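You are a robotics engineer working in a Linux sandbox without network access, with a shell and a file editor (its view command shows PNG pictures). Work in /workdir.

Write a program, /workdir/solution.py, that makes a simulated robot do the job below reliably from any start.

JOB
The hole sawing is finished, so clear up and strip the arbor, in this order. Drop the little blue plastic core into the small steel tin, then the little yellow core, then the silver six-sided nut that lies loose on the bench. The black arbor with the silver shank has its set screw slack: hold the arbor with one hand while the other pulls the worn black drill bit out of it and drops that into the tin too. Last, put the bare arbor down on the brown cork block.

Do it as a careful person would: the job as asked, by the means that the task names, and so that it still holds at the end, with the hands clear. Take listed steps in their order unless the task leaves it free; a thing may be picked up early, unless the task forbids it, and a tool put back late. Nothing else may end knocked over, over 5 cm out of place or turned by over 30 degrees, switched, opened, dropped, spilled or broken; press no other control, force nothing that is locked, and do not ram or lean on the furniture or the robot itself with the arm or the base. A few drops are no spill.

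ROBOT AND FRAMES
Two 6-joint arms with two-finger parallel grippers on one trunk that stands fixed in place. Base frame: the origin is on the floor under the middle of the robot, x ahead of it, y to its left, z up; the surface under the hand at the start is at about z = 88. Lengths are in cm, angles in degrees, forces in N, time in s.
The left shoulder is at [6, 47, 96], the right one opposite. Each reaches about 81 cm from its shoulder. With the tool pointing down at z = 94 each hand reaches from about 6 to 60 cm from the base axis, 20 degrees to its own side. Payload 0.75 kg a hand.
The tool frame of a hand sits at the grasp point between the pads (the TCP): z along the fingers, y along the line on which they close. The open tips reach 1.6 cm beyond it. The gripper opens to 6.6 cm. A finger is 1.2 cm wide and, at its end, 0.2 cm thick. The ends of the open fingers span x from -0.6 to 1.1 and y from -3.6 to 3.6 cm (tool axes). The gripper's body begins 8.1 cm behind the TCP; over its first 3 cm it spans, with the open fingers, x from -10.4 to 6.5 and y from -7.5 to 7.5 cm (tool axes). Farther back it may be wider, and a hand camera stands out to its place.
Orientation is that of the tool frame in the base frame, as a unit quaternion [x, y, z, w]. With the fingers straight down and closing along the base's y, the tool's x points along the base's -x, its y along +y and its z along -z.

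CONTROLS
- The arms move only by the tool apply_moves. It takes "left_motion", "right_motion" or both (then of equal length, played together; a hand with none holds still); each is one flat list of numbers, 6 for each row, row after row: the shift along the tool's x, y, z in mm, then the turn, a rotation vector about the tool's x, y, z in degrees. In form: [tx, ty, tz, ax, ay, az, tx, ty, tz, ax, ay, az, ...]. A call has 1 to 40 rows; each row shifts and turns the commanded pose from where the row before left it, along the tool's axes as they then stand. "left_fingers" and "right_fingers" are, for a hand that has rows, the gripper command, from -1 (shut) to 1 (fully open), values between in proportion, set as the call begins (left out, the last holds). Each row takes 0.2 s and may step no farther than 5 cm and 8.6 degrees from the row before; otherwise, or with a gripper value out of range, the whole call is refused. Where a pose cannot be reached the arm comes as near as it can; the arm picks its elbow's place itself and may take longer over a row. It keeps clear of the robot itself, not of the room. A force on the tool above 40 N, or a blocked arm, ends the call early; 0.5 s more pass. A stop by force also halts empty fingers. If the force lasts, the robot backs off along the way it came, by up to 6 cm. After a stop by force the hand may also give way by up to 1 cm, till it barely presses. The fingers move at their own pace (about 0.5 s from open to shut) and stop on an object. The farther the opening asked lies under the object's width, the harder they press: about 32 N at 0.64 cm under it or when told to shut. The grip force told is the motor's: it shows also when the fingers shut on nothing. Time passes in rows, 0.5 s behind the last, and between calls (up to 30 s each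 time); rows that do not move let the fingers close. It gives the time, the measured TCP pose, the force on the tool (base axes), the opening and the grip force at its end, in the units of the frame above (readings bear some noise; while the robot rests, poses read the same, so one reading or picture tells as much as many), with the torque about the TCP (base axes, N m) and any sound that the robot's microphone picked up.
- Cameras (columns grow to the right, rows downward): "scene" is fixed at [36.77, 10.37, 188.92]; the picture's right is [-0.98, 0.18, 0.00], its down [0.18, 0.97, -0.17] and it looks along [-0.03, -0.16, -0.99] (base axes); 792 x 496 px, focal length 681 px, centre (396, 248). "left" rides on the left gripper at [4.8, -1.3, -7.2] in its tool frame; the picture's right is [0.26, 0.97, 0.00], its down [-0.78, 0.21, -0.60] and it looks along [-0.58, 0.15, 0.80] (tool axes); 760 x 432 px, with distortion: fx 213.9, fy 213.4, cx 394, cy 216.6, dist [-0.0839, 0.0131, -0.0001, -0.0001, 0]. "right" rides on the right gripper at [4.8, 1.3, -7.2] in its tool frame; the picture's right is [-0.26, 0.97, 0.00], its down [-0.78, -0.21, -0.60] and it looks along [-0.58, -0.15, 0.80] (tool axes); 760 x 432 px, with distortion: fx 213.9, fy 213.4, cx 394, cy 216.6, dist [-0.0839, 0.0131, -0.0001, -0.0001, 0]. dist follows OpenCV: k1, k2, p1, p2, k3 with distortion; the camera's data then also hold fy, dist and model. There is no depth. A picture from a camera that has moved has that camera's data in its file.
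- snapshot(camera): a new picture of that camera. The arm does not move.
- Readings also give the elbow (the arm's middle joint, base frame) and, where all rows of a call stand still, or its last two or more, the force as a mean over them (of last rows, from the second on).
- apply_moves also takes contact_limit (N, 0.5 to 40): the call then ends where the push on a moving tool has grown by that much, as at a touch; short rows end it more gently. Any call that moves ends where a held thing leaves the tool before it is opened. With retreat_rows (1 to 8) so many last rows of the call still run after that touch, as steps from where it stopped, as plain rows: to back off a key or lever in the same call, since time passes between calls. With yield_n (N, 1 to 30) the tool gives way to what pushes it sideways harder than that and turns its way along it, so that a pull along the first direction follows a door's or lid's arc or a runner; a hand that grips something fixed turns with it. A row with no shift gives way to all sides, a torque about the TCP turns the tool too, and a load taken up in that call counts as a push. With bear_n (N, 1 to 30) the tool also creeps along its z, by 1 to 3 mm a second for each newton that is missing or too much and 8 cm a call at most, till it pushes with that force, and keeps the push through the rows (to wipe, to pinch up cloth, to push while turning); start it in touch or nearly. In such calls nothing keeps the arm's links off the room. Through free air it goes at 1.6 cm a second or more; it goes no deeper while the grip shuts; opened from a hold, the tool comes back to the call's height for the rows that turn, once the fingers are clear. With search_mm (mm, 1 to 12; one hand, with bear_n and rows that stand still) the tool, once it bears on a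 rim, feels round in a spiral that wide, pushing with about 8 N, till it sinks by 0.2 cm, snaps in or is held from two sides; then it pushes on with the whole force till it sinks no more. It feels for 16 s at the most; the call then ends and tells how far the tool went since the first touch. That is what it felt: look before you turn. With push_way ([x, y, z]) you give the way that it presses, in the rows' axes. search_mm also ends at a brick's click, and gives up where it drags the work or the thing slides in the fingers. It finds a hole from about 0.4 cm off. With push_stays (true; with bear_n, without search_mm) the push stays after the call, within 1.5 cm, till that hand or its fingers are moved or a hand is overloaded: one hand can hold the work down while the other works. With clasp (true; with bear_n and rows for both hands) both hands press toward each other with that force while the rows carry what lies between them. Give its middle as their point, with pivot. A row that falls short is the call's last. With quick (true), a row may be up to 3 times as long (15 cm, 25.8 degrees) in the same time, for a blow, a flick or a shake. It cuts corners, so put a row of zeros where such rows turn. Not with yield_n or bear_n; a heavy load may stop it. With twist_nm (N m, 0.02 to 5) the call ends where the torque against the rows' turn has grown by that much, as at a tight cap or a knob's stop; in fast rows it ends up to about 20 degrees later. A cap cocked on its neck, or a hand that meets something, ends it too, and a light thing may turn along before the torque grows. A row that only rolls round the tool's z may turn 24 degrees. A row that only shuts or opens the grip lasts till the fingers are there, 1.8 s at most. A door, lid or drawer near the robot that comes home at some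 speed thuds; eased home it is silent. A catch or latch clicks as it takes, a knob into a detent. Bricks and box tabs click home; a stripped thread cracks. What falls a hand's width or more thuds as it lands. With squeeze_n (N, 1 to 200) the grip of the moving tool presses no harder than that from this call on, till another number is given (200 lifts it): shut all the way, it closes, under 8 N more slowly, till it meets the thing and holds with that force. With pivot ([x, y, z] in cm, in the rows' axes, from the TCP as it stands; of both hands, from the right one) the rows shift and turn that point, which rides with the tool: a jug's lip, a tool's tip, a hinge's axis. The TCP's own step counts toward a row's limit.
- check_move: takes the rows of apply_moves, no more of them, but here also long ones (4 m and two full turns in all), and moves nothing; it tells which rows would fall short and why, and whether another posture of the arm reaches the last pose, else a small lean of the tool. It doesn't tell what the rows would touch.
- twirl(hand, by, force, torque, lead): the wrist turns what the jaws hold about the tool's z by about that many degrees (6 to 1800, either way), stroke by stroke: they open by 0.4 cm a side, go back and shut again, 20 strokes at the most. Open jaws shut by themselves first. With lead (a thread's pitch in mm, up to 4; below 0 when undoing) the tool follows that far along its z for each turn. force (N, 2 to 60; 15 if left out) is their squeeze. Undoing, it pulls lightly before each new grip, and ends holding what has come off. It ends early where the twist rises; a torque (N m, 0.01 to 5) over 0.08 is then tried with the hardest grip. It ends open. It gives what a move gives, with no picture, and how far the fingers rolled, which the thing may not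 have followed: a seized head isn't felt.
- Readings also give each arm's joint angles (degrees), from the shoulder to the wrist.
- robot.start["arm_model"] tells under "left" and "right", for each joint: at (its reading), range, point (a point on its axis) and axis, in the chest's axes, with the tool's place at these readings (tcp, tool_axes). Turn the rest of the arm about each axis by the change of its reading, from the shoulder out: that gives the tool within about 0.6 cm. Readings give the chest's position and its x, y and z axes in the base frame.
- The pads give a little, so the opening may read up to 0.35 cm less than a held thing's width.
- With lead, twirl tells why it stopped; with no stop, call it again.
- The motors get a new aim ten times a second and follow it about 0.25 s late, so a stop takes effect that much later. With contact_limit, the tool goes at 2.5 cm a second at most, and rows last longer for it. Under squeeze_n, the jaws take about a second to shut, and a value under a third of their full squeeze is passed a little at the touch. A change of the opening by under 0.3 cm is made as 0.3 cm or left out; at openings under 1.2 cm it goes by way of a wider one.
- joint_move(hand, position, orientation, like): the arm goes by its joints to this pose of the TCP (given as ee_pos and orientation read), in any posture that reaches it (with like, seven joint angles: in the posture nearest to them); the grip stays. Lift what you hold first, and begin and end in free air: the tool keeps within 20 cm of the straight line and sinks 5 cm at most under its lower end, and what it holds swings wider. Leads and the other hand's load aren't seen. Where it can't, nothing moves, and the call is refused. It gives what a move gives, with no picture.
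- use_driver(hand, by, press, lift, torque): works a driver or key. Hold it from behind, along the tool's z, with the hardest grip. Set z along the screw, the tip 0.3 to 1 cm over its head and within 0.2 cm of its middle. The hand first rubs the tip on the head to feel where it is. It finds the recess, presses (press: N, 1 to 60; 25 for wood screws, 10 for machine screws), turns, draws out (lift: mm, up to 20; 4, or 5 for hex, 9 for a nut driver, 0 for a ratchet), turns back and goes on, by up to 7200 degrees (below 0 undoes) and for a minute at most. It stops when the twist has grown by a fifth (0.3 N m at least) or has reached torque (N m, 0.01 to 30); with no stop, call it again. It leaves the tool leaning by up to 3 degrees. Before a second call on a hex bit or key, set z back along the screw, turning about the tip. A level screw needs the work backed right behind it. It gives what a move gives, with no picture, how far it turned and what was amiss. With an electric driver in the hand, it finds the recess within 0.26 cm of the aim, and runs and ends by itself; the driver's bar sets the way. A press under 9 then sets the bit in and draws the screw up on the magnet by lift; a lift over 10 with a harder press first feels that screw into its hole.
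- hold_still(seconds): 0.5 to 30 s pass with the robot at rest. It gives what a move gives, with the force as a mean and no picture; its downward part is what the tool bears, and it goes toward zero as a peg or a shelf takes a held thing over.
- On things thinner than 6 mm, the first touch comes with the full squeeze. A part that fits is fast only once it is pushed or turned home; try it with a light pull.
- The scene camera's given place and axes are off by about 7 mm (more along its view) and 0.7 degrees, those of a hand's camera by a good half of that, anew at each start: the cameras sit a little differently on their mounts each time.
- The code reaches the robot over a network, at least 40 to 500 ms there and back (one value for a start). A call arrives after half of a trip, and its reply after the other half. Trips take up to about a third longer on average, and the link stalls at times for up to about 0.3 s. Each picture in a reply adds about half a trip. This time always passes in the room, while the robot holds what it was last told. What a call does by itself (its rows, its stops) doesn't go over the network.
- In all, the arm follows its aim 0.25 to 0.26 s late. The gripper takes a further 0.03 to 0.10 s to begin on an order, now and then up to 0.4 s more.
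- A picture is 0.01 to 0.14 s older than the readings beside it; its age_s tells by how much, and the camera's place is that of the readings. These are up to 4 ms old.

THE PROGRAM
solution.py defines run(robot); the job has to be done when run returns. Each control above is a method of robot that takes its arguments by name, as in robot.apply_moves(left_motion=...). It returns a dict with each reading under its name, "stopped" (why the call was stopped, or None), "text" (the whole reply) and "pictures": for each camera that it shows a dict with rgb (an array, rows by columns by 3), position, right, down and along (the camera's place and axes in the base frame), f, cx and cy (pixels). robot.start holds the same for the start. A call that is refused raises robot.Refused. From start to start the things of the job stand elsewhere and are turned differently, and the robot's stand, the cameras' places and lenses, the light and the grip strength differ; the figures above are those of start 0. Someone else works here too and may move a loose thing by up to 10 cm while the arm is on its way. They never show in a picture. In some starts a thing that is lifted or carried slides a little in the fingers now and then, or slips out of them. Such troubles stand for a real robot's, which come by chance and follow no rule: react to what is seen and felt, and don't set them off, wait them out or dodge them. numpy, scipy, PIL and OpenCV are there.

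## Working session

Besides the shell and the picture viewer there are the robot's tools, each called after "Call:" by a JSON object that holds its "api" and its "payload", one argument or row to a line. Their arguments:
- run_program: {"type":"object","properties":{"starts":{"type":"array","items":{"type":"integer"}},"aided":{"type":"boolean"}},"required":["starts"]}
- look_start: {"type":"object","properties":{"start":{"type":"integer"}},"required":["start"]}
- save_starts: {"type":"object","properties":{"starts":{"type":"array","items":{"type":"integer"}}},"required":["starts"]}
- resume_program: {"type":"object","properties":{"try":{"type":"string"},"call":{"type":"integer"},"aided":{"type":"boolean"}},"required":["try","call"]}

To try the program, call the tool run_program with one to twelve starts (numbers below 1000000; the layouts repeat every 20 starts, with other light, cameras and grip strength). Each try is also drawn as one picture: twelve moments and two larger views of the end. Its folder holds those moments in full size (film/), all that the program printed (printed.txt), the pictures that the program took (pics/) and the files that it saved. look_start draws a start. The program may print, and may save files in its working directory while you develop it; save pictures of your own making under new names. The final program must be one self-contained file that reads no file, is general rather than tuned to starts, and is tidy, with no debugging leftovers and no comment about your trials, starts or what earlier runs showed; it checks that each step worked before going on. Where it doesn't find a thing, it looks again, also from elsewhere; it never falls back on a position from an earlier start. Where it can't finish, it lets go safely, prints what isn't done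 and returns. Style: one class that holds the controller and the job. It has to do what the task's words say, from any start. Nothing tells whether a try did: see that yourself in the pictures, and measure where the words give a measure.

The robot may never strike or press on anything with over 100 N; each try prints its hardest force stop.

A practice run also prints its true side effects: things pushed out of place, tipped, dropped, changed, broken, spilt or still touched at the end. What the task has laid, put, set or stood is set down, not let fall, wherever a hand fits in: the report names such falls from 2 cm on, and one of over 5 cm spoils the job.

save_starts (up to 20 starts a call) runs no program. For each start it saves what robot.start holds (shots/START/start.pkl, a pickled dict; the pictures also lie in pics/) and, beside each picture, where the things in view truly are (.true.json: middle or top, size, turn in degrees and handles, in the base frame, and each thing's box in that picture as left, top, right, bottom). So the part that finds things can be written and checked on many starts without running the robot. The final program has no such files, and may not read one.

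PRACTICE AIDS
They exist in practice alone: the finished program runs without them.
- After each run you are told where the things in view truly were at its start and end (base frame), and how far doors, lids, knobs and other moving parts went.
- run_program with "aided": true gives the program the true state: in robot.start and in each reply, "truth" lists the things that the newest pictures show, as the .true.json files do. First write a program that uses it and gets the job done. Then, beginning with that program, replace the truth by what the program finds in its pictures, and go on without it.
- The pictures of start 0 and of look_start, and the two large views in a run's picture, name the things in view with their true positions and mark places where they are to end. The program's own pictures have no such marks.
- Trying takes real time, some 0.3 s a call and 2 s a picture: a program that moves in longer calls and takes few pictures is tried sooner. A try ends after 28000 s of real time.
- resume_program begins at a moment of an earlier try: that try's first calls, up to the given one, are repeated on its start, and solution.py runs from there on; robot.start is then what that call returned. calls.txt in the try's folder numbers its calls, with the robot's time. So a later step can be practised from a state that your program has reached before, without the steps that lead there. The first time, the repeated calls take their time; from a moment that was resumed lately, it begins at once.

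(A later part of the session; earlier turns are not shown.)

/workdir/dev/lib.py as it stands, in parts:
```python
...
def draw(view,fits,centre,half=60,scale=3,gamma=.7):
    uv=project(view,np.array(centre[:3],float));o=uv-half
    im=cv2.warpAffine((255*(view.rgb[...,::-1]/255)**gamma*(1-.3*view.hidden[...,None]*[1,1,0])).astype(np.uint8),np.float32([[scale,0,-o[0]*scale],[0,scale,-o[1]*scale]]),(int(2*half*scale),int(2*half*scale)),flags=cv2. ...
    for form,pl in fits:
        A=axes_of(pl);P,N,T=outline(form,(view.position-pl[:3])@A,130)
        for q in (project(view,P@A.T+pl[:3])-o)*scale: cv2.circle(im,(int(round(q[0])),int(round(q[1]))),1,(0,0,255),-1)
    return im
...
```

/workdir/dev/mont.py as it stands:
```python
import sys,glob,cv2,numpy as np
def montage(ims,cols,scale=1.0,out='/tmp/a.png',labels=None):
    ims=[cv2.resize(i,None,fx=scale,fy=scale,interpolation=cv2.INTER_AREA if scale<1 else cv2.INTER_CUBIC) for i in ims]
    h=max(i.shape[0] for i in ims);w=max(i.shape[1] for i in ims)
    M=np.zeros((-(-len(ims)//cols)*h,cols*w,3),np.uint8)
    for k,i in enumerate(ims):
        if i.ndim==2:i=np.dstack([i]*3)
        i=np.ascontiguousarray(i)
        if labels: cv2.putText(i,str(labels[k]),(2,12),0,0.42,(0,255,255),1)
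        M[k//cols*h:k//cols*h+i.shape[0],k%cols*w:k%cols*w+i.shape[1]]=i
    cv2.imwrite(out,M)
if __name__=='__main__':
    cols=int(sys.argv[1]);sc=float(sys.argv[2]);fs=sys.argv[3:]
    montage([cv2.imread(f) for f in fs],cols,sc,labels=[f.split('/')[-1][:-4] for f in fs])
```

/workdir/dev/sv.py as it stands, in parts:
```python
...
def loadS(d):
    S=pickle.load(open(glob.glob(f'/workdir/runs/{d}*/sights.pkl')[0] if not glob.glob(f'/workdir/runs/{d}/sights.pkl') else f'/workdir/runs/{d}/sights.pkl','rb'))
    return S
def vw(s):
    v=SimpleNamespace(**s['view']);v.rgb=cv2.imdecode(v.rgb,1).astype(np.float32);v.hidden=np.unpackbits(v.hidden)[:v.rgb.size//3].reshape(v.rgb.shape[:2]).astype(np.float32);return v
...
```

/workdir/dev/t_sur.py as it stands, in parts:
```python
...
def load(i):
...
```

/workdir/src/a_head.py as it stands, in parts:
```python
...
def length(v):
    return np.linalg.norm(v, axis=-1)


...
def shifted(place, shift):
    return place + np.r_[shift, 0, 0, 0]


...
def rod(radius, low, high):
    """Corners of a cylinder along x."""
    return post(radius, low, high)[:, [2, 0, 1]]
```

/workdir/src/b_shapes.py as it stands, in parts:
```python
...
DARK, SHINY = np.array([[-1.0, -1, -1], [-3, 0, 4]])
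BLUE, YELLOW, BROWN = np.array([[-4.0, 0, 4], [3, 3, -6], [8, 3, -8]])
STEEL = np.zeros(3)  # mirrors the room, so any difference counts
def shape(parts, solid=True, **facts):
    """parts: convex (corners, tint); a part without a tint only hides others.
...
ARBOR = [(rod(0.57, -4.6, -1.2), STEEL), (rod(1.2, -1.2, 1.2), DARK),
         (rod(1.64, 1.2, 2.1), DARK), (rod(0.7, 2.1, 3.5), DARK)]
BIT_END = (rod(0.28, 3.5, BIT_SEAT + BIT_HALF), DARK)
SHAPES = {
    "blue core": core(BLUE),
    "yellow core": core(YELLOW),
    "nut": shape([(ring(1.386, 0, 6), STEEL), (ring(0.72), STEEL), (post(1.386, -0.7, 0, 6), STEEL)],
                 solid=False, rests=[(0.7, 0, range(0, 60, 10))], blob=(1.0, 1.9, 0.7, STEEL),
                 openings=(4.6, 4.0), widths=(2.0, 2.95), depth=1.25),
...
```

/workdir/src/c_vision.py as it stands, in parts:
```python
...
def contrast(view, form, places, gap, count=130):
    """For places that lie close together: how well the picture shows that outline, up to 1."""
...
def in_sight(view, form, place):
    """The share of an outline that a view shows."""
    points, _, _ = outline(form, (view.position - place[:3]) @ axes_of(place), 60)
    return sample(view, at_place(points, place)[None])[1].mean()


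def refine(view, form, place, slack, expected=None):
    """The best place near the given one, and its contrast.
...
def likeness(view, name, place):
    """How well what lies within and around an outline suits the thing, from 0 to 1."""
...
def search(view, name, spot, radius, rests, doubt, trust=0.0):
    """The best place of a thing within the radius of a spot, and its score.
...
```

Call:
{"api": "run_program", "payload": {
  "starts": [24,25,26,27,28,29],
  "aided": true
}}

```text
start 24: the program ran to its end; ended at 252 s after 146 calls; force stops 0; side effects: none; picture: runs/018_start24/film.png
truly, at the start (base frame, cm): plastic core offcut middle [23.8, -8.1, 89.0], turned -58.0 degrees; small tin middle [52.2, -17.8, 91.0], turned -76.0 degrees; plastic core offcut middle [45.7, 4.0, 89.0], turned 101.0 degrees; arbor nut middle [39.0, 3.5, 88.3], turned -96.0 degrees; drill arbor middle [45.0, -4.0, 89.4], turned 0.0 degrees; worn pilot drill bit middle [45.0, -8.3, 90.2], turned 0.0 degrees; sanding block middle [42.5, 25.1, 89.5], turned 30.0 degrees; nut middle [50.4, -17.3, 88.8], turned -36.0 degrees; nut middle [52.7, -19.6, 88.8], turned -76.0 degrees; nut middle [53.6, -16.5, 88.8], turned -56.0 degrees; steel washer middle [55.0, -2.4, 88.1], turned -90.0 degrees; steel washer middle [55.0, 5.0, 88.1], turned -90.0 degrees; steel washer middle [56.2, 1.3, 88.1], turned -90.0 degrees; ball bearing middle [55.0, 24.0, 88.5], turned -90.0 degrees; loose bearing's inner race middle [55.0, 24.0, 88.5], turned to -0.0 degrees (shut 0.0, open 360.0); fixings drawer middle [43.8, -26.0, 74.9], slid to 0.0 (shut 0.0, open 34.0)
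truly, at the end (base frame, cm): plastic core offcut middle [52.8, -19.2, 90.2], turned -19.0 degrees; small tin middle [52.2, -17.8, 91.0], turned -76.0 degrees; plastic core offcut middle [50.7, -19.0, 89.3], turned 105.0 degrees; arbor nut middle [52.5, -16.2, 89.3], turned 165.0 degrees; drill arbor middle [41.8, 25.0, 92.4], turned 119.0 degrees; worn pilot drill bit middle [52.1, -17.5, 91.5], turned 86.0 degrees; sanding block middle [42.5, 25.1, 89.5], turned 30.0 degrees; arbor set screw middle [42.3, 25.3, 93.9], turned to 540.0 degrees (shut 0.0, open 540.0); nut middle [50.4, -17.2, 88.8], turned -36.0 degrees; fixings drawer middle [43.8, -26.0, 74.9], slid to 0.0 (shut 0.0, open 34.0)
truly, parts that move: loose bearing's inner race turns from 0 (shut) to 360 (open) degrees: -0 at the start, -0 to -0 on the way, -0 at the end; fixings drawer slides from 0 (shut) to 340 (open) mm: 0 at the start, 0 to 0 on the way, 0 at the end; bit drawer slides from 0 (shut) to 340 (open) mm: 0 at the start, 0 to 0 on the way, 0 at the end; arbor set screw turns from 0 (shut) to 540 (open) degrees: 540 at the start, 540 to 540 on the way, 540 at the end; sanding disc turns from 0 (shut) to 360 (open) degrees: 0 at the start, 0 to 0 on the way, 0 at the end; fitted bearing's inner race turns from 0 (shut) to 360 (open) degrees: -0 at the start, -0 to -0 on the way, -0 at the end

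start 25: the program ran to its end; ended at 344 s after 183 calls; force stops 0; side effects: none; picture: runs/018_start25/film.png
truly, at the start (base frame, cm): plastic core offcut middle [29.2, -21.6, 89.0], turned 64.0 degrees; small tin middle [53.2, -23.5, 91.0], turned 13.0 degrees; plastic core offcut middle [34.9, -5.2, 89.0], turned 172.0 degrees; arbor nut middle [32.4, -13.3, 88.3], turned -115.0 degrees; drill arbor middle [50.0, -9.0, 89.4], turned 0.0 degrees; worn pilot drill bit middle [50.0, -13.3, 90.2], turned 0.0 degrees; sanding block middle [48.5, 2.0, 89.5], turned 8.0 degrees; nut middle [51.9, -22.1, 88.8], turned 33.0 degrees; nut middle [52.6, -25.3, 88.8], turned 53.0 degrees; press ram middle [65.0, 55.0, 109.9], slid to -0.0 (shut 0.0, open 6.0); nut middle [55.1, -23.1, 88.8], turned 13.0 degrees; press lever middle [72.6, 49.7, 119.3], turned to -0.0 degrees (shut 0.0, open 125.0); yellow carriage wheel middle [65.0, -34.0, 89.5], turned 0.0 degrees; fixings drawer middle [48.8, -31.0, 74.9], slid to 0.0 (shut 0.0, open 34.0)
truly, at the end (base frame, cm): plastic core offcut middle [53.6, -23.5, 89.3], turned 31.0 degrees; small tin middle [53.2, -23.5, 91.0], turned 13.0 degrees; plastic core offcut middle [52.5, -25.5, 90.1], turned -29.0 degrees; arbor nut middle [51.1, -23.6, 89.2], turned 149.0 degrees; drill arbor middle [48.0, 1.9, 92.3], turned 77.0 degrees; worn pilot drill bit middle [53.5, -23.8, 91.5], turned 149.0 degrees; sanding block middle [48.5, 2.0, 89.5], turned 8.0 degrees; nut middle [52.0, -22.0, 88.8], turned 35.0 degrees; arbor set screw middle [48.5, 1.0, 93.6], turned to 540.0 degrees (shut 0.0, open 540.0)
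truly, parts that move: press ram slides from 0 (shut) to 60 (open) mm: -0 at the start, -0 to -0 on the way, -0 at the end; press lever turns from 0 (shut) to 125 (open) degrees: -0 at the start, -0 to -0 on the way, -0 at the end; fixings drawer slides from 0 (shut) to 340 (open) mm: 0 at the start, 0 to 0 on the way, 0 at the end; loose bearing's inner race turns from 0 (shut) to 360 (open) degrees: -0 at the start, -0 to -0 on the way, -0 at the end; arbor set screw turns from 0 (shut) to 540 (open) degrees: 540 at the start, 540 to 540 on the way, 540 at the end; bit drawer slides from 0 (shut) to 340 (open) mm: 0 at the start, 0 to 0 on the way, 0 at the end
Trying again: the right hand has lost sight of the blue core

start 26: the program ran to its end; ended at 258 s after 152 calls; force stops 0; side effects: none; picture: runs/018_start26/film.png
truly, at the start (base frame, cm): plastic core offcut middle [30.7, -13.2, 89.0], turned -97.0 degrees; small tin middle [50.0, -21.1, 91.0], turned 19.0 degrees; plastic core offcut middle [44.6, 3.8, 89.0], turned 161.0 degrees; arbor nut middle [39.0, -4.8, 88.3], turned 169.0 degrees; drill arbor middle [45.0, -4.0, 89.4], turned 0.0 degrees; worn pilot drill bit middle [45.0, -8.3, 90.2], turned 0.0 degrees; sanding block middle [39.2, 18.3, 89.5], turned 168.0 degrees; nut middle [48.6, -19.9, 88.8], turned 39.0 degrees; nut middle [49.6, -23.0, 88.8], turned 59.0 degrees; nut middle [51.8, -20.5, 88.8], turned 19.0 degrees; steel washer middle [55.0, 5.0, 88.1], turned -90.0 degrees; steel washer middle [55.0, -2.4, 88.1], turned -90.0 degrees; steel washer middle [56.2, 1.3, 88.1], turned -90.0 degrees; yellow carriage wheel middle [60.0, -29.0, 89.5], turned 0.0 degrees; ball bearing middle [55.0, 24.0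, 88.5], turned -90.0 degrees; loose bearing's inner race middle [55.0, 24.0, 88.5], turned to -0.0 degrees (shut 0.0, open 360.0)
truly, at the end (base frame, cm): plastic core offcut middle [48.2, -22.2, 89.7], turned -138.0 degrees; small tin middle [50.0, -21.1, 91.0], turned 19.0 degrees; plastic core offcut middle [51.5, -22.6, 89.3], turned -68.0 degrees; arbor nut middle [50.1, -20.7, 89.2], turned 65.0 degrees; drill arbor middle [39.4, 18.3, 92.3], turned 72.0 degrees; worn pilot drill bit middle [49.4, -20.3, 91.6], turned 123.0 degrees; sanding block middle [39.2, 18.3, 89.5], turned 168.0 degrees; arbor set screw middle [40.2, 18.8, 93.6], turned to 540.0 degrees (shut 0.0, open 540.0); nut middle [49.7, -23.0, 88.8], turned 60.0 degrees; nut middle [51.9, -20.5, 88.8], turned 19.0 degrees; bit drawer middle [43.8, 26.0, 74.9], slid to 0.0 (shut 0.0, open 34.0); fixings drawer middle [43.8, -26.0, 74.9], slid to 0.0 (shut 0.0, open 34.0)
truly, parts that move: loose bearing's inner race turns from 0 (shut) to 360 (open) degrees: -0 at the start, -0 to -0 on the way, -0 at the end; fixings drawer slides from 0 (shut) to 340 (open) mm: 0 at the start, 0 to 0 on the way, 0 at the end; bit drawer slides from 0 (shut) to 340 (open) mm: 0 at the start, 0 to 0 on the way, 0 at the end; drill vice handle turns from 0 (shut) to 1800 (open) degrees: 0 at the start, 0 to 0 on the way, 0 at the end; arbor set screw turns from 0 (shut) to 540 (open) degrees: 540 at the start, 540 to 540 on the way, 540 at the end
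Trying again: the right hand has lost sight of the yellow core

start 27: the program ran to its end; ended at 258 s after 151 calls; force stops 0; side effects: none; picture: runs/018_start27/film.png
truly, at the start (base frame, cm): plastic core offcut middle [37.6, -1.3, 89.0], turned -128.0 degrees; small tin middle [47.9, -22.4, 91.0], turned 115.0 degrees; plastic core offcut middle [38.6, -6.0, 89.0], turned 110.0 degrees; arbor nut middle [26.2, 2.4, 88.3], turned 4.0 degrees; drill arbor middle [45.0, -4.0, 89.4], turned 0.0 degrees; worn pilot drill bit middle [45.0, -8.3, 90.2], turned 0.0 degrees; sanding block middle [48.8, 14.4, 89.5], turned -35.0 degrees; arbor set screw middle [45.0, -4.5, 90.9], turned to 540.0 degrees (shut 0.0, open 540.0); nut middle [47.1, -20.7, 88.8], turned 115.0 degrees; nut middle [46.8, -24.0, 88.8], turned 135.0 degrees; nut middle [49.8, -22.6, 88.8], turned 155.0 degrees; steel washer middle [55.0, 5.0, 88.1], turned -90.0 degrees; steel washer middle [56.2, 1.3, 88.1], turned -90.0 degrees; steel washer middle [55.0, -2.4, 88.1], turned -90.0 degrees; ball bearing middle [55.0, 24.0, 88.5], turned -90.0 degrees; loose bearing's inner race middle [55.0, 24.0, 88.5], turned to -0.0 degrees (shut 0.0, open 360.0)
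truly, at the end (base frame, cm): plastic core offcut middle [45.8, -22.2, 89.4], turned 128.0 degrees; small tin middle [47.9, -22.4, 91.0], turned 115.0 degrees; plastic core offcut middle [49.0, -24.3, 89.3], turned -30.0 degrees; arbor nut middle [48.0, -22.8, 89.5], turned -120.0 degrees; drill arbor middle [48.1, 14.3, 92.3], turned 71.0 degrees; worn pilot drill bit middle [47.6, -21.9, 91.5], turned 108.0 degrees; sanding block middle [48.8, 14.4, 89.5], turned -35.0 degrees; nut middle [46.5, -24.2, 88.8], turned 134.0 degrees; nut middle [47.1, -20.7, 88.8], turned 116.0 degrees; arbor set screw middle [48.5, 13.4, 93.6], turned to 540.0 degrees (shut 0.0, open 540.0); nut middle [49.8, -22.6, 88.8], turned 155.0 degrees; fixings drawer middle [43.8, -26.0, 74.9], slid to 0.0 (shut 0.0, open 34.0); bit drawer middle [43.8, 26.0, 74.9], slid to 0.0 (shut 0.0, open 34.0)
truly, parts that move: arbor set screw turns from 0 (shut) to 540 (open) degrees: 540 at the start, 540 to 540 on the way, 540 at the end; loose bearing's inner race turns from 0 (shut) to 360 (open) degrees: -0 at the start, -0 to -0 on the way, -0 at the end; fixings drawer slides from 0 (shut) to 340 (open) mm: 0 at the start, 0 to 0 on the way, 0 at the end; bit drawer slides from 0 (shut) to 340 (open) mm: 0 at the start, 0 to 0 on the way, 0 at the end; fitted bearing's inner race turns from 0 (shut) to 360 (open) degrees: -0 at the start, -0 to -0 on the way, -0 at the end
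Trying again: the right hand has lost sight of the nut

start 28: the program ran to its end; ended at 317 s after 191 calls; force stops 0; side effects: none; picture: runs/018_start28/film.png
truly, at the start (base frame, cm): plastic core offcut middle [30.9, -7.5, 89.0], turned 83.0 degrees; small tin middle [57.1, -12.0, 91.0], turned -121.0 degrees; plastic core offcut middle [40.5, 7.5, 89.0], turned 107.0 degrees; arbor nut middle [36.0, -3.3, 88.3], turned -22.0 degrees; drill arbor middle [50.0, 1.0, 89.4], turned 0.0 degrees; worn pilot drill bit middle [50.0, -3.3, 90.2], turned 0.0 degrees; sanding block middle [33.4, 25.1, 89.5], turned 79.0 degrees; nut middle [56.2, -10.3, 88.8], turned -81.0 degrees; nut middle [56.1, -13.6, 88.8], turned -121.0 degrees; nut middle [59.0, -12.0, 88.8], turned -101.0 degrees; steel washer middle [60.0, 2.6, 88.1], turned -90.0 degrees; steel washer middle [60.0, 10.0, 88.1], turned -90.0 degrees; steel washer middle [61.2, 6.3, 88.1], turned -90.0 degrees; fixings drawer middle [48.8, -21.0, 74.9], slid to 0.0 (shut 0.0, open 34.0)
truly, at the end (base frame, cm): plastic core offcut middle [54.6, -11.6, 89.4], turned 102.0 degrees; small tin middle [56.8, -11.7, 91.0], turned -122.0 degrees; plastic core offcut middle [57.0, -11.2, 89.3], turned 160.0 degrees; arbor nut middle [57.8, -13.6, 89.6], turned 7.0 degrees; drill arbor middle [33.5, 24.8, 92.3], turned 179.0 degrees; worn pilot drill bit middle [56.0, -11.7, 91.9], turned 109.0 degrees; sanding block middle [33.8, 25.0, 89.5], turned 79.0 degrees; arbor set screw middle [34.2, 25.5, 93.6], turned to 538.1 degrees (shut 0.0, open 540.0)
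truly, parts that move: fixings drawer slides from 0 (shut) to 340 (open) mm: 0 at the start, 0 to 0 on the way, 0 at the end; arbor set screw turns from 0 (shut) to 540 (open) degrees: 540 at the start, 538.1 to 540 on the way, 538.1 at the end; loose bearing's inner race turns from 0 (shut) to 360 (open) degrees: -0 at the start, -0 to -0 on the way, -0 at the end; bit drawer slides from 0 (shut) to 340 (open) mm: 0 at the start, 0 to 0 on the way, 0 at the end; drill vice handle turns from 0 (shut) to 1800 (open) degrees: 0 at the start, 0 to 0 on the way, 0 at the end; fitted bearing's inner race turns from 0 (shut) to 360 (open) degrees: -0 at the start, -0 to -0 on the way, -0 at the end
Trying again: the left hand does not see the cork block where it was
Trying again: an arm may have hidden the cork block
Trying again: the left hand has lost sight of the arbor

start 29: the program ran to its end; ended at 286 s after 149 calls; force stops 0; side effects: none; picture: runs/018_start29/film.png
truly, at the start (base frame, cm): plastic core offcut middle [29.5, -11.1, 89.0], turned 68.0 degrees; small tin middle [53.7, -20.3, 91.0], turned -168.0 degrees; plastic core offcut middle [45.6, -0.1, 89.0], turned 78.0 degrees; arbor nut middle [37.9, 10.4, 88.3], turned -77.0 degrees; drill arbor middle [50.0, 1.0, 89.4], turned 0.0 degrees; worn pilot drill bit middle [50.0, -3.3, 90.2], turned 0.0 degrees; sanding block middle [37.6, 21.4, 89.5], turned -123.0 degrees; nut middle [51.8, -20.7, 88.8], turned -168.0 degrees; nut middle [54.3, -18.5, 88.8], turned -128.0 degrees; nut middle [55.0, -21.7, 88.8], turned -148.0 degrees; steel washer middle [60.0, 10.0, 88.1], turned -90.0 degrees; steel washer middle [60.0, 2.6, 88.1], turned -90.0 degrees; steel washer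 middle [61.2, 6.3, 88.1], turned -90.0 degrees; ball bearing middle [60.0, 29.0, 88.5], turned -90.0 degrees; loose bearing's inner race middle [60.0, 29.0, 88.5], turned to -0.0 degrees (shut 0.0, open 360.0)
truly, at the end (base frame, cm): plastic core offcut middle [56.1, -20.4, 89.7], turned 132.0 degrees; small tin middle [53.7, -20.3, 91.0], turned -168.0 degrees; plastic core offcut middle [53.1, -22.3, 89.3], turned -170.0 degrees; arbor nut middle [53.9, -19.6, 89.3], turned -167.0 degrees; drill arbor middle [37.2, 20.7, 92.4], turned 147.0 degrees; worn pilot drill bit middle [52.3, -21.0, 92.1], turned 149.0 degrees; sanding block middle [37.6, 21.4, 89.5], turned -123.0 degrees; arbor set screw middle [37.5, 21.2, 93.9], turned to 540.0 degrees (shut 0.0, open 540.0); nut middle [51.8, -20.7, 88.8], turned -168.0 degrees
truly, parts that move: loose bearing's inner race turns from 0 (shut) to 360 (open) degrees: -0 at the start, -0 to -0 on the way, -0 at the end; fixings drawer slides from 0 (shut) to 340 (open) mm: 0 at the start, 0 to 0 on the way, 0 at the end; arbor set screw turns from 0 (shut) to 540 (open) degrees: 540 at the start, 540 to 540 on the way, 540 at the end; bit drawer slides from 0 (shut) to 340 (open) mm: 0 at the start, 0 to 0 on the way, 0 at the end; fitted bearing's inner race turns from 0 (shut) to 360 (open) degrees: -0 at the start, -0 to -0 on the way, -0 at the end
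Trying again: the right hand does not see the blue core where it was
```

```bash
cd /workdir && export OMP_NUM_THREADS=1 && python3 dev/summ.py 018 | cut -c1-220; grep -n -B6 -A14 '!!' runs/018_start28/dev.txt | cut -c1-200
```

```text
018_start24 end t=252 calls 146  F30 bit r0.3 z3.5 arbor r0.7 z2.9 relays 0 min {'blue ': 0.79, 'tin': 0.72, 'yelloe': 0.67, 'nut': 0.77, 'arbor': 0.66, 'arbor bit': 0.68, 'cork ': 0.78}
018_start25 end t=344 calls 183  F26 bit r0.4 z3.5 arbor r0.5 z2.8 relays 1 min {'blue ': 0.0, 'tin': 0.71, 'yelloe': 0.89, 'nut': 0.71, 'arbor': 0.47, 'arbor bit': 0.57, 'cork ': 0.72}
  !! follow the right hand has lost sight of the blue core | 10 sight blue core 0.00 like 0.00 [ 28.5 -21.2  88.7   0.   -0.   -0.1] d [-0.9  1.3  0. ] err [-7.2  7.2 -0.3
018_start26 end t=257 calls 152  F28 bit r1.0 z3.6 arbor r0.2 z2.8 relays 0 min {'blue ': 0.77, 'tin': 0.74, 'yelloe': 0.02, 'nut': 0.87, 'arbor': 0.61, 'arbor bit': 0.58, 'cork ': 0.74}
  !! follow the right hand has lost sight of the yellow core | 37 sight yellow core 0.02 like 0.05 [43.4  4.3 88.9  0.   0.9  0.1] d [-1.3  0.8  0.4] err [ 6.3 -5.2 -0.1]
018_start27 end t=257 calls 151  F25 bit r0.6 z3.5 arbor r0.7 z2.8 relays 0 min {'blue ': 0.65, 'tin': 0.7, 'yelloe': 0.84, 'nut': 0.07, 'arbor': 0.67, 'arbor bit': 0.66, 'cork ': 0.83}
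  !! follow the right hand has lost sight of the nut | 65 sight nut 0.07 like 0.00 [26.4  0.7 88.3 13.9  0.1  0.1] d [ 0.7 -1.5  0.1] err [ 0.3 -8.3 -0.4]
018_start28 end t=316 calls 191  F32 bit r0.8 z3.9 arbor r0.4 z2.8 relays 1 min {'blue ': 0.69, 'tin': 0.7, 'yelloe': 0.79, 'nut': 0.77, 'arbor': 0.42, 'arbor bit': 0.66, 'cork ': 0.33}
  20 best_release right   -> [ 56.4 -11.8  94.9] yaw 20 lean 35 strain 0.00 crowd 1.53
  89 best_grip left arbor   -> [50.7  1.4 90.1] yaw -89 lean 40 strain 0.46 crowd 2.72
  91 best_grip left arbor   -> [49.6  1.4 89. ] yaw -94 lean 40 strain 0.40 crowd 2.75
  !! confirm the left hand does not see the cork block where it was |    127 sight cork block 0.33 like 0.60 [32.2 23.1 90.5 74.8 
  !! follow the left hand has lost sight of the arbor | 150 sight arbor 0.42 like 0.95 [ 40.6  14.1  90.3 219.   -6.6   1.2] d [-0.2 -0.2 -0. ] err [-0.5 -0.7  1. ]
018_start29 end t=285 calls 149  F27 bit r1.6 z4.1 arbor r0.8 z2.9 relays 0 min {'blue ': 0.0, 'tin': 0.65, 'yelloe': 0.81, 'nut': 0.73, 'arbor': 0.73, 'arbor bit': 0.64, 'cork ': 0.74}
  !! confirm the right hand does not see the blue core where it was |    8 sight blue core 0.00 like 0.00 [ 26.1 -12.2  89.1   0. 
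  23 best_release right   -> [ 53.1 -20.4  94.7] yaw -10 lean 20 strain 0.00 crowd 1.05
  88 best_grip left arbor   -> [50.   0.6 90.1] yaw -89 lean 40 strain 0.40 crowd 1.32
  90 best_grip left arbor   -> [50.5  0.8 90.9] yaw -87 lean 40 strain 0.45 crowd 1.32
102-   120 sight tin 0.93 like 1.00 [ 56.4 -11.7  94.1   0.    0.7   0.7] d [-0.6 -0.1  0.2] err [-0.4  0.   0.1]
103-120 t=194 let_go right Fmax 19
104-122 t=197 survey bit Fmax 9
105-   125 all bit [] err 
106-125 t=204 lay_on_cork left Fmax 13
107-   127 sight cork block 0.33 like 0.60 [32.2 23.1 90.5 74.8  0.6 -0. ] d [-0.7 -2.7 -0.5] err [-1.2 -2.  -0.5]
108:!! confirm the left hand does not see the cork block where it was
109-127 t=208 survey cork block Fmax 15
110-127 t=208 free_spot left Fmax 0
111-   -> [40.1 15.1 94.2] yaw -139 lean 40 strain 0.00 crowd 0.00
112-   129 all cork block [('0.33', [63, -26]), ('0.31', [30, -36]), ('0.19', [72, -45])] err [ 29.4 -50.9  -0. ]
113-129 t=212 free_spot left Fmax 18
114-   -> [40.1 15.1 90. ] yaw -139 lean 40 strain 0.00 crowd 0.00
115-129 t=212 set_down left Fmax 0
116-130 t=215 touch left Fmax 18
117-   at [40.3 15.  91.1] w 2.42 [-0.1  0.   0.8]
118-136 t=222 let_go left Fmax 9
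119-144 t=234 survey arbor Fmax 12
120-   145 all cork block [('0.93', [33, 25]), ('0.38', [66, -27]), ('0.31', [30, -37]), ('0.20', [72, -45])] err [-0.4  0.1 -0. ]
121-   145 all arbor [('0.59', [40, 14]), ('0.37', [69, -41]), ('0.30', [78, -9]), ('0.10', [55, -38])] err [-0.6 -0.4  0.2]
122-145 t=234 survey arbor Fmax 0
--
125-146 t=234 best_grip left arbor Fmax 0
126-   -> [40.8 15.4 90. ] yaw 42 lean 10 strain 0.00 crowd 0.00
127-   148 sight arbor 0.49 like 1.00 [ 40.7  14.3  90.4 218.3  -7.5   0.2] d [ 0.4 -0.7  0.8] err [-0.4 -0.5  1.1]
128-148 t=246 best_grip left arbor Fmax 7
129-   -> [41.2 14.7 90.9] yaw 38 lean 10 strain 0.00 crowd 0.00
130-   150 sight arbor 0.42 like 0.95 [ 40.6  14.1  90.3 219.   -6.6   1.2] d [-0.2 -0.2 -0. ] err [-0.5 -0.7  1. ]
131:!! follow the left hand has lost sight of the arbor
132-150 t=248 survey arbor Fmax 8
133-   153 all arbor [('0.60', [40, 14]), ('0.37', [69, -41]), ('0.30', [78, -9]), ('0.27', [55, -37])] err [-0.6 -0.4  0.2]
134-153 t=255 survey arbor Fmax 12
135-   154 all arbor [('0.60', [40, 14]), ('0.38', [69, -41]), ('0.30', [78, -9]), ('0.10', [55, -38])] err [-0.6 -0.4  0.2]
136-154 t=255 pick left arbor Fmax 0
137-154 t=255 best_grip left arbor Fmax 0
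138-   -> [40.9 14.5 90. ] yaw -138 lean 10 strain 0.00 crowd 0.00
139-   156 sight arbor 0.58 like 0.93 [ 41.   15.   89.  217.   -8.8   0.7] d [ 0.2  0.6 -0.6] err [-0.1  0.2 -0.3]
140-156 t=264 best_grip left arbor Fmax 8
141-   -> [41.1 15.1 89.5] yaw -143 lean 10 strain 0.00 crowd 0.00
142-   158 sight arbor 0.64 like 0.98 [ 40.6  14.5  88.7 216.8  -8.3   1.1] d [-0.4 -0.4 -0.2] err [-0.5 -0.3 -0.6]
143-   161 sight arbor 0.50 like 0.85 [ 40.5  14.4  88.9 216.6  -6.3   0.1] d [-0.1 -0.2  0.2] err [-0.6 -0.4 -0.4]
144-161 t=269 touch left Fmax 7
145-   at [40.6 14.6 89.5] w 5.2 [40.7 14.5 89.4]
```

View /workdir/runs/018_start28/film.png

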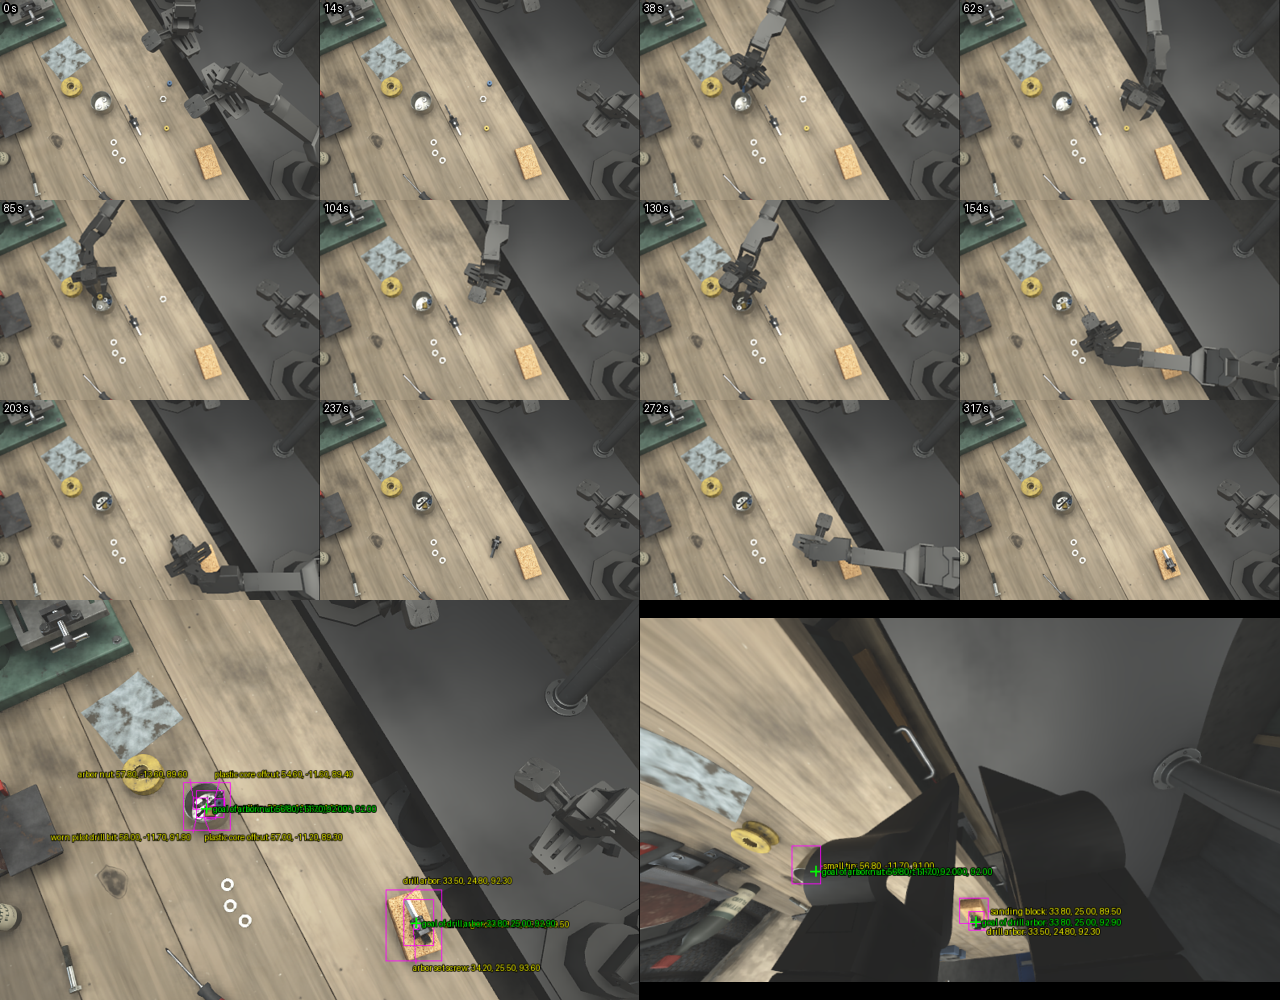

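```bash
cd /workdir && export OMP_NUM_THREADS=1 && cat dev/sv.py; cat dev/lib.py | head -80; python3 dev/sv.py 018_start28:127,148,150,156,158,161
```

```text
from lib import *
def loadS(d):
    S=pickle.load(open(glob.glob(f'/workdir/runs/{d}*/sights.pkl')[0] if not glob.glob(f'/workdir/runs/{d}/sights.pkl') else f'/workdir/runs/{d}/sights.pkl','rb'))
    return S
def vw(s):
    v=SimpleNamespace(**s['view']);v.rgb=cv2.imdecode(v.rgb,1).astype(np.float32);v.hidden=np.unpackbits(v.hidden)[:v.rgb.size//3].reshape(v.rgb.shape[:2]).astype(np.float32);return v
def show(s,v=None,pl=None,px=150):
    v=v or vw(s);pl=s['place'] if pl is None else pl;n=s['name']
    half=min(230,213*{'tin':7,'cork block':10,'arbor':7,'arbor with bit':9,'bit':7}.get(n,3)/length(pl[:3]-v.position))
    return draw(v,[(SHAPES[n],pl)],pl,half,px/half)
if __name__=='__main__':
    ims=[];L=[]
    for a in sys.argv[1:]:
        d,ns=a.split(':');S=loadS(d)
        for s in S:
            if str(s['n']) in ns.split(',') or s['name'] in ns.split(','): ims.append(show(s));L.append(f"{d[-9:]} {s['n']} {s['score']:.2f}")
    montage(ims,4,labels=L)
import sys,pickle,json,glob,time
sys.path.insert(0,'/workdir/dev')
from mont import montage
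for f in sorted(glob.glob('/workdir/src/*.py')): exec(compile(open(f).read(),f,'exec'))
np.set_printoptions(precision=2,suppress=True,linewidth=170)
def draw(view,fits,centre,half=60,scale=3,gamma=.7):
    uv=project(view,np.array(centre[:3],float));o=uv-half
    im=cv2.warpAffine((255*(view.rgb[...,::-1]/255)**gamma*(1-.3*view.hidden[...,None]*[1,1,0])).astype(np.uint8),np.float32([[scale,0,-o[0]*scale],[0,scale,-o[1]*scale]]),(int(2*half*scale),int(2*half*scale)),flags=cv2.INTER_CUBIC)
    for form,pl in fits:
        A=axes_of(pl);P,N,T=outline(form,(view.position-pl[:3])@A,130)
        for q in (project(view,P@A.T+pl[:3])-o)*scale: cv2.circle(im,(int(round(q[0])),int(round(q[1]))),1,(0,0,255),-1)
    return im
def tool(r,h): return np.array(r[h+'_ee_pos']),Rotation.from_quat(r[h+'_orientation']).as_matrix()
def load_pic(path):
    j=json.load(open(path[:-4]+'.json'));j['rgb']=cv2.imread(path)[...,::-1];return view_of(j)
```

View /tmp/a.png

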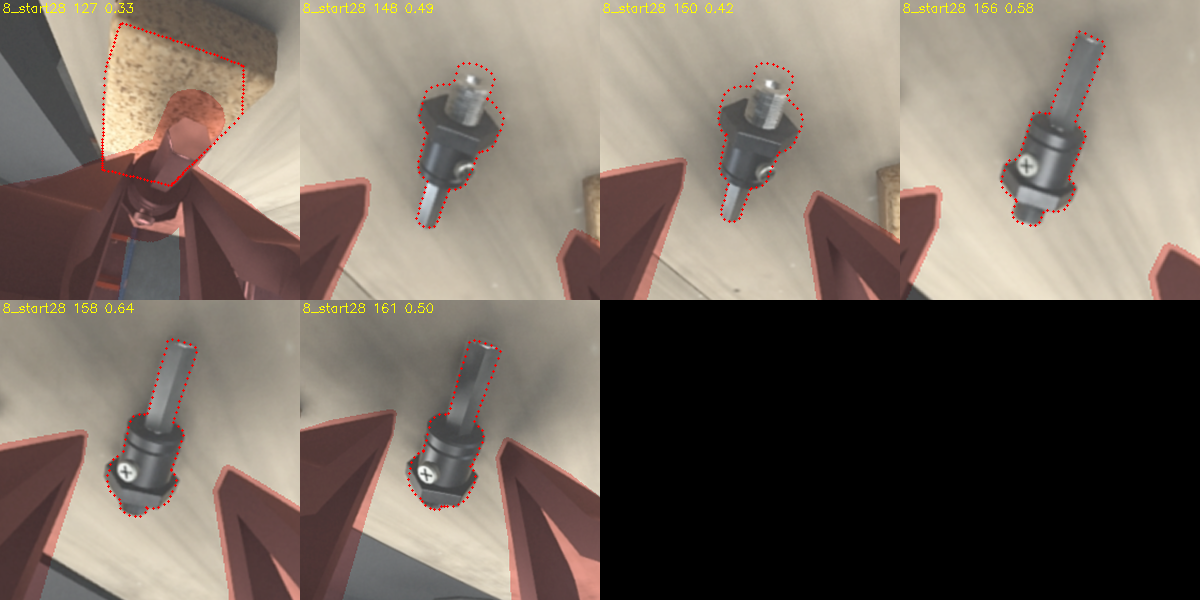

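```bash
cd /workdir && export OMP_NUM_THREADS=1 && grep -h "sight cork" runs/01[1-8]*/dev.txt | awk '{print $5}' | sort -n | head -20 | tr '\n' ' '; echo; grep -h "sight cork" runs/01[1-8]*/dev.txt | wc -l; grep "sight cork" runs/01[1-8]*/dev.txt | awk '$6<0.62' | cut -c1-170; cat > dev/t_arb.py <<'E'
from sv import *
import itertools
variants={'old':ARBOR,
 'steel':[(rod(0.57,-4.6,-1.2),STEEL),(rod(1.2,-1.2,1.2),DARK),(rod(1.64,1.2,2.1),DARK),(rod(0.7,2.1,3.5),STEEL)],
 'steel2':[(rod(0.52,-4.6,-1.2),STEEL),(rod(1.2,-1.2,1.2),DARK),(rod(1.55,1.2,2.0),DARK),(rod(0.65,2.0,3.3),STEEL)],
}
S=[]
for d in sorted(glob.glob('/workdir/runs/01[78]*')):
    S+=[(d,s) for s in pickle.load(open(d+'/sights.pkl','rb')) if s['name']=='arbor' and s['score']>0.3]
print(len(S))
res={}
for k,parts in variants.items():
    f=shape(parts);r=[]
    for d,s in S:
        v=vw(s);pl,sc=refine(v,f,s['place'],np.array([1.5,1.5,.8,25,4,3.2]));r.append(np.r_[sc,(pl-s['place'])[:3]])
    r=np.array(r);res[k]=r;print(k,np.percentile(r[:,0],[0,10,25,50,75]),r[:,1:].mean(0),r[:,1:].std(0))
E
cd dev && python3 t_arb.py
```

```text
0.33 0.54 0.70 0.70 0.70 0.71 0.71 0.72 0.72 0.72 0.73 0.74 0.74 0.74 0.74 0.74 0.74 0.75 0.75 0.75 
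73
runs/017_start58/dev.txt:   242 sight cork block 0.54 like 0.80 [32.2 18.3 90.8 18.9  1.2  0.6] d [-0.9  0.4 -0.2] err [-0.   0.6 -0.2]
runs/018_start28/dev.txt:   127 sight cork block 0.33 like 0.60 [32.2 23.1 90.5 74.8  0.6 -0. ] d [-0.7 -2.7 -0.5] err [-1.2 -2.  -0.5]
68
old [0.38 0.51 0.56 0.66 0.72] [-0.    0.03  0.  ] [0.03 0.09 0.07]
steel [0.5  0.55 0.61 0.66 0.72] [ 0.02  0.06 -0.03] [0.1  0.15 0.17]
steel2 [0.49 0.54 0.59 0.68 0.71] [-0.02  0.16  0.27] [0.1  0.37 0.2 ]
```

```bash
cd /workdir/dev && export OMP_NUM_THREADS=1 && cat t_sur2.py; cat > t_cork.py <<'E'
from sv import *
s=[s for s in loadS('018_start28') if s['n']==127][0];v=vw(s);f=SHAPES['cork block']
ims=[]
for d in ([1.2,2,0.5],[1.2,2,0],[0.8,1.5,0],[0.7,2.7,0.5]):
    pl,sc=refine(v,f,shifted(s['place'],d)+[0,0,0,4,0,0],np.array([1.5,1.5,.8,25,4,3.2]))
    print(pl,sc,likeness(v,'cork block',pl),in_sight(v,f,pl))
    ims.append(draw(v,[(f,pl)],pl,220,1.2))
print(s['place'],contrast(v,f,s['place'][None],0.12),v.position,v.wood)
montage(ims,2)
E
python3 t_cork.py
```

```text
from t_sur import *
from multiprocessing import Pool
cv2.setNumThreads(1)
names=sys.argv[1].split(',')
def one(i):
    v,T=load(i);T['arbor']=T['arbor with bit'];T['bit']=T['arbor'];seen,ext,cl=read_bench(v);area=widen(ext,1)&(widen(cl,1.5)|(names==["nut"]));out=[]
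    for n in names:
        t0=time.time();t=T[n]
        for k,(pl,sc) in enumerate(find_all(v,n,area,.05)):
            c=pl[:3]-UP*{'tin':3,'cork block':1.5}.get(n,0)
            ok=np.linalg.norm(project(v,c)-t['uv'])/6<(2.5 if n in('tin','cork block','arbor') else .8)
            if n=='arbor': ok&=abs(wrap(pl[3]+90))<8
            if 'core' in n: ok&=abs(pl[4])<45
            out.append((i,n,k,ok,pl,sc,time.time()-t0))
    return out
if __name__=='__main__':
    O=sum(Pool(2).map(one,range(60)),[]);pickle.dump(O,open('/tmp/O.pkl','wb'))
    for n in names:
        a=[o for o in O if o[1]==n]
        if not a: continue
        print(n,'missing',sorted(set(range(60))-{o[0] for o in a if o[3]}),'notfirst',sorted(set(range(60))-{o[0] for o in a if o[3] and o[2]==0}),'time %.1f'%max(o[6] for o in a))
        print('  true',sorted((round(float(o[5]),2),o[0],o[2]) for o in a if o[3])[:8]);print('  false',sorted((round(float(o[5]),2),o[0]) for o in a if not o[3])[::-1][:10])
[32.33 23.22 90.43 74.46 -2.13  5.73] 0.5941587374656042 0.5303030303030303 0.65
[32.71 25.03 90.2  73.8  -0.47 -1.88] 0.5857117992629431 1.0 0.7166666666666667
[32.72 25.03 90.19 73.72 -0.44 -1.41] 0.579590468906949 1.0 0.7
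[32.73 25.04 90.23 73.82 -0.25 -1.52] 0.5821136145872757 1.0 0.7
[32.25 23.12 90.45 74.76  0.57 -0.02] [0.55] [34.12 36.26 97.24] [196.46 181.02 152.91]
```

View /tmp/a.png

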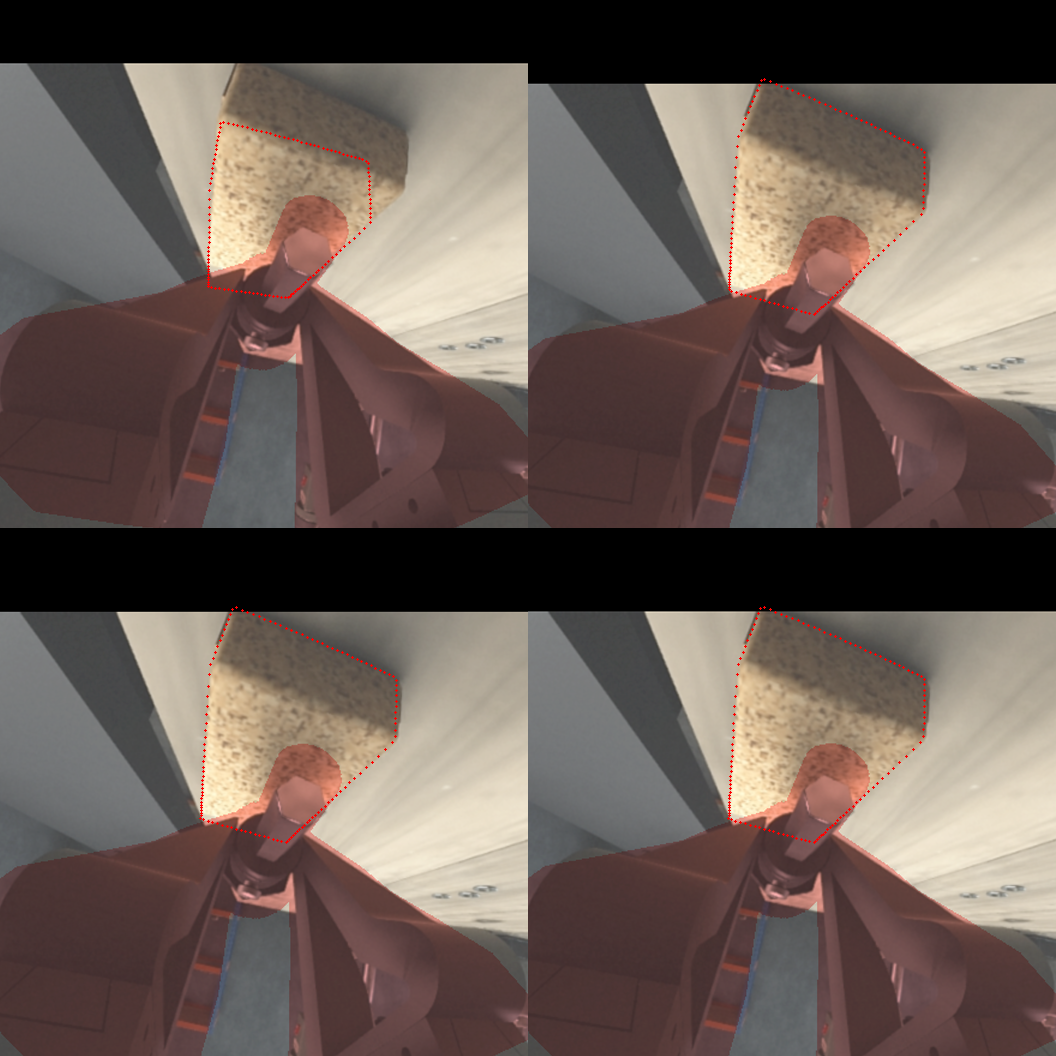

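```bash
cd /workdir/dev && export OMP_NUM_THREADS=1 && cat > t_cork2.py <<'E'
from sv import *
from multiprocessing import Pool
cv2.setNumThreads(1)
S=[]
for d in sorted(glob.glob('/workdir/runs/01[1-8]*')):
    try: S+=[(d,s) for s in pickle.load(open(d+'/sights.pkl','rb')) if s['name']=='cork block']
    except Exception: pass
def one(i):
    d,s=S[i];v=vw(s);pl,sc=search(v,'cork block',s['spot'],s['radius'],s['rests'],0.8,0 if s['radius']>2 else .75)
    return np.r_[sc,(pl-s['place'])[:3]]
for t in ([8,3,-8],[8,1.5,-8],[9,0.5,-9],[12,0,-11],[12,1,-12]):
    BROWN[:]=t
    with Pool(2) as p: r=np.array(p.map(one,range(len(S))))
    print(t,len(S),np.sort(r[:,0])[:6],np.median(r[:,0]),'moved',[(S[i][0][-11:],S[i][1]['n'],r[i].round(1).tolist()) for i in np.flatnonzero(length(r[:,1:])>0.7)],flush=True)
E
time python3 t_cork2.py
```

```text
[8, 3, -8] 73 [0.33 0.54 0.7  0.7  0.71 0.71] 0.7888859197833655 moved []
[8, 1.5, -8] 73 [0.55 0.58 0.69 0.7  0.71 0.71] 0.7892298039154628 moved [('012_start21', 128, [0.8, -1.0, -0.5, 0.1]), ('017_start55', 210, [0.7, 0.8, 0.2, 0.0]), ('018_start28', 127, [0.6, 0.5, 2.0, -0.2])]
[9, 0.5, -9] 73 [0.55 0.6  0.7  0.71 0.72 0.73] 0.8008018736031894 moved [('012_start22', 161, [0.7, -0.9, 0.1, 0.0]), ('018_start28', 127, [0.6, 0.5, 2.0, -0.1])]
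[12, 0, -11] 73 [0.58 0.68 0.72 0.73 0.75 0.75] 0.8224317141565411 moved [('012_start21', 128, [0.8, -1.0, -0.6, 0.1]), ('012_start22', 161, [0.8, -0.8, 0.1, 0.0]), ('018_start28', 127, [0.7, 0.5, 2.0, -0.1])]
[12, 1, -12] 73 [0.58 0.69 0.71 0.73 0.75 0.75] 0.8260632287806245 moved [('012_start21', 128, [0.8, -1.1, -0.6, 0.1]), ('012_start22', 161, [0.8, -0.8, 0.1, 0.0]), ('018_start28', 127, [0.7, 0.5, 2.0, -0.1])]
real	0m42.089s
user	1m12.670s
sys	0m1.510s
```

```bash
cd /workdir/dev && export OMP_NUM_THREADS=1 && grep -h "sight cork" ../runs/012_start21/dev.txt ../runs/012_start22/dev.txt | cut -c1-150; echo BEFORE; time python3 t_sur2.py "cork block,arbor"; cd .. && cp -r src src_v18 && sed -i 's/\[3, 3, -6\], \[8, 3, -8\]\]/[3, 3, -6], [12, 0.5, -11]]/; s/(rod(0.7, 2.1, 3.5), DARK)\]/(rod(0.7, 2.1, 3.5), STEEL)]/' src/b_shapes.py && diff -r src src_v18; cd dev; echo AFTER; python3 t_sur2.py "cork block,arbor"
```

```text
   126 sight cork block 0.82 like 1.00 [36.7 36.1 90.2 31.1  2.6  0.1] d [-0.8  0.3 -0.8] err [-0.5  0.  -0.8]
   128 sight cork block 0.78 like 1.00 [36.8 36.1 90.3 31.3  3.1  1.1] d [0.1 0.  0.1] err [-0.4  0.  -0.7]
   158 sight cork block 0.85 like 1.00 [ 45.3  15.2  91.  174.2   0.8  -1.2] d [ 0.8 -0.1 -0. ] err [ 0.4 -0.3 -0. ]
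   161 sight cork block 0.74 like 1.00 [ 45.2  15.4  90.9 174.3   0.7  -0.4] d [-0.1  0.2 -0.1] err [ 0.3 -0.1 -0.1]
BEFORE
cork block missing [] notfirst [39] time 1.2
  true [(0.28, 39, 1), (0.52, 34, 0), (0.6, 55, 0), (0.6, 59, 0), (0.61, 37, 0), (0.62, 44, 0), (0.66, 15, 0), (0.66, 19, 0)]
  false [(0.62, 18), (0.6, 49), (0.6, 46), (0.59, 50), (0.58, 1), (0.57, 41), (0.56, 36), (0.54, 53), (0.53, 29), (0.53, 8)]
arbor missing [] notfirst [] time 1.2
  true [(0.65, 25, 0), (0.69, 49, 0), (0.7, 32, 0), (0.71, 29, 0), (0.71, 31, 0), (0.71, 34, 0), (0.72, 35, 0), (0.72, 46, 0)]
  false [(0.57, 1), (0.55, 13), (0.53, 49), (0.51, 45), (0.51, 44), (0.51, 9), (0.51, 8), (0.5, 47), (0.5, 42), (0.49, 58)]
diff -r src/b_shapes.py src_v18/b_shapes.py
7c7
< BLUE, YELLOW, BROWN = np.array([[-4.0, 0, 4], [3, 3, -6], [12, 0.5, -11]])
---
> BLUE, YELLOW, BROWN = np.array([[-4.0, 0, 4], [3, 3, -6], [8, 3, -8]])
32c32
<          (rod(1.64, 1.2, 2.1), DARK), (rod(0.7, 2.1, 3.5), STEEL)]
---
>          (rod(1.64, 1.2, 2.1), DARK), (rod(0.7, 2.1, 3.5), DARK)]
AFTER
cork block missing [] notfirst [39] time 1.2
  true [(0.39, 39, 1), (0.62, 44, 0), (0.66, 34, 0), (0.67, 37, 0), (0.68, 15, 0), (0.68, 59, 0), (0.73, 54, 0), (0.74, 19, 0)]
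  false [(0.65, 49), (0.61, 46), (0.61, 18), (0.61, 1), (0.6, 36), (0.59, 50), (0.58, 41), (0.58, 26), (0.57, 29), (0.56, 41)]
arbor missing [] notfirst [] time 1.2
  true [(0.66, 25, 0), (0.72, 32, 0), (0.73, 34, 0), (0.74, 35, 0), (0.74, 46, 0), (0.75, 29, 0), (0.75, 31, 0), (0.75, 37, 0)]
  false [(0.63, 49), (0.63, 8), (0.62, 1), (0.6, 15), (0.59, 56), (0.59, 48), (0.59, 37), (0.59, 22), (0.59, 14), (0.58, 55)]
real	1m7.946s
user	2m5.168s
sys	0m1.455s
```

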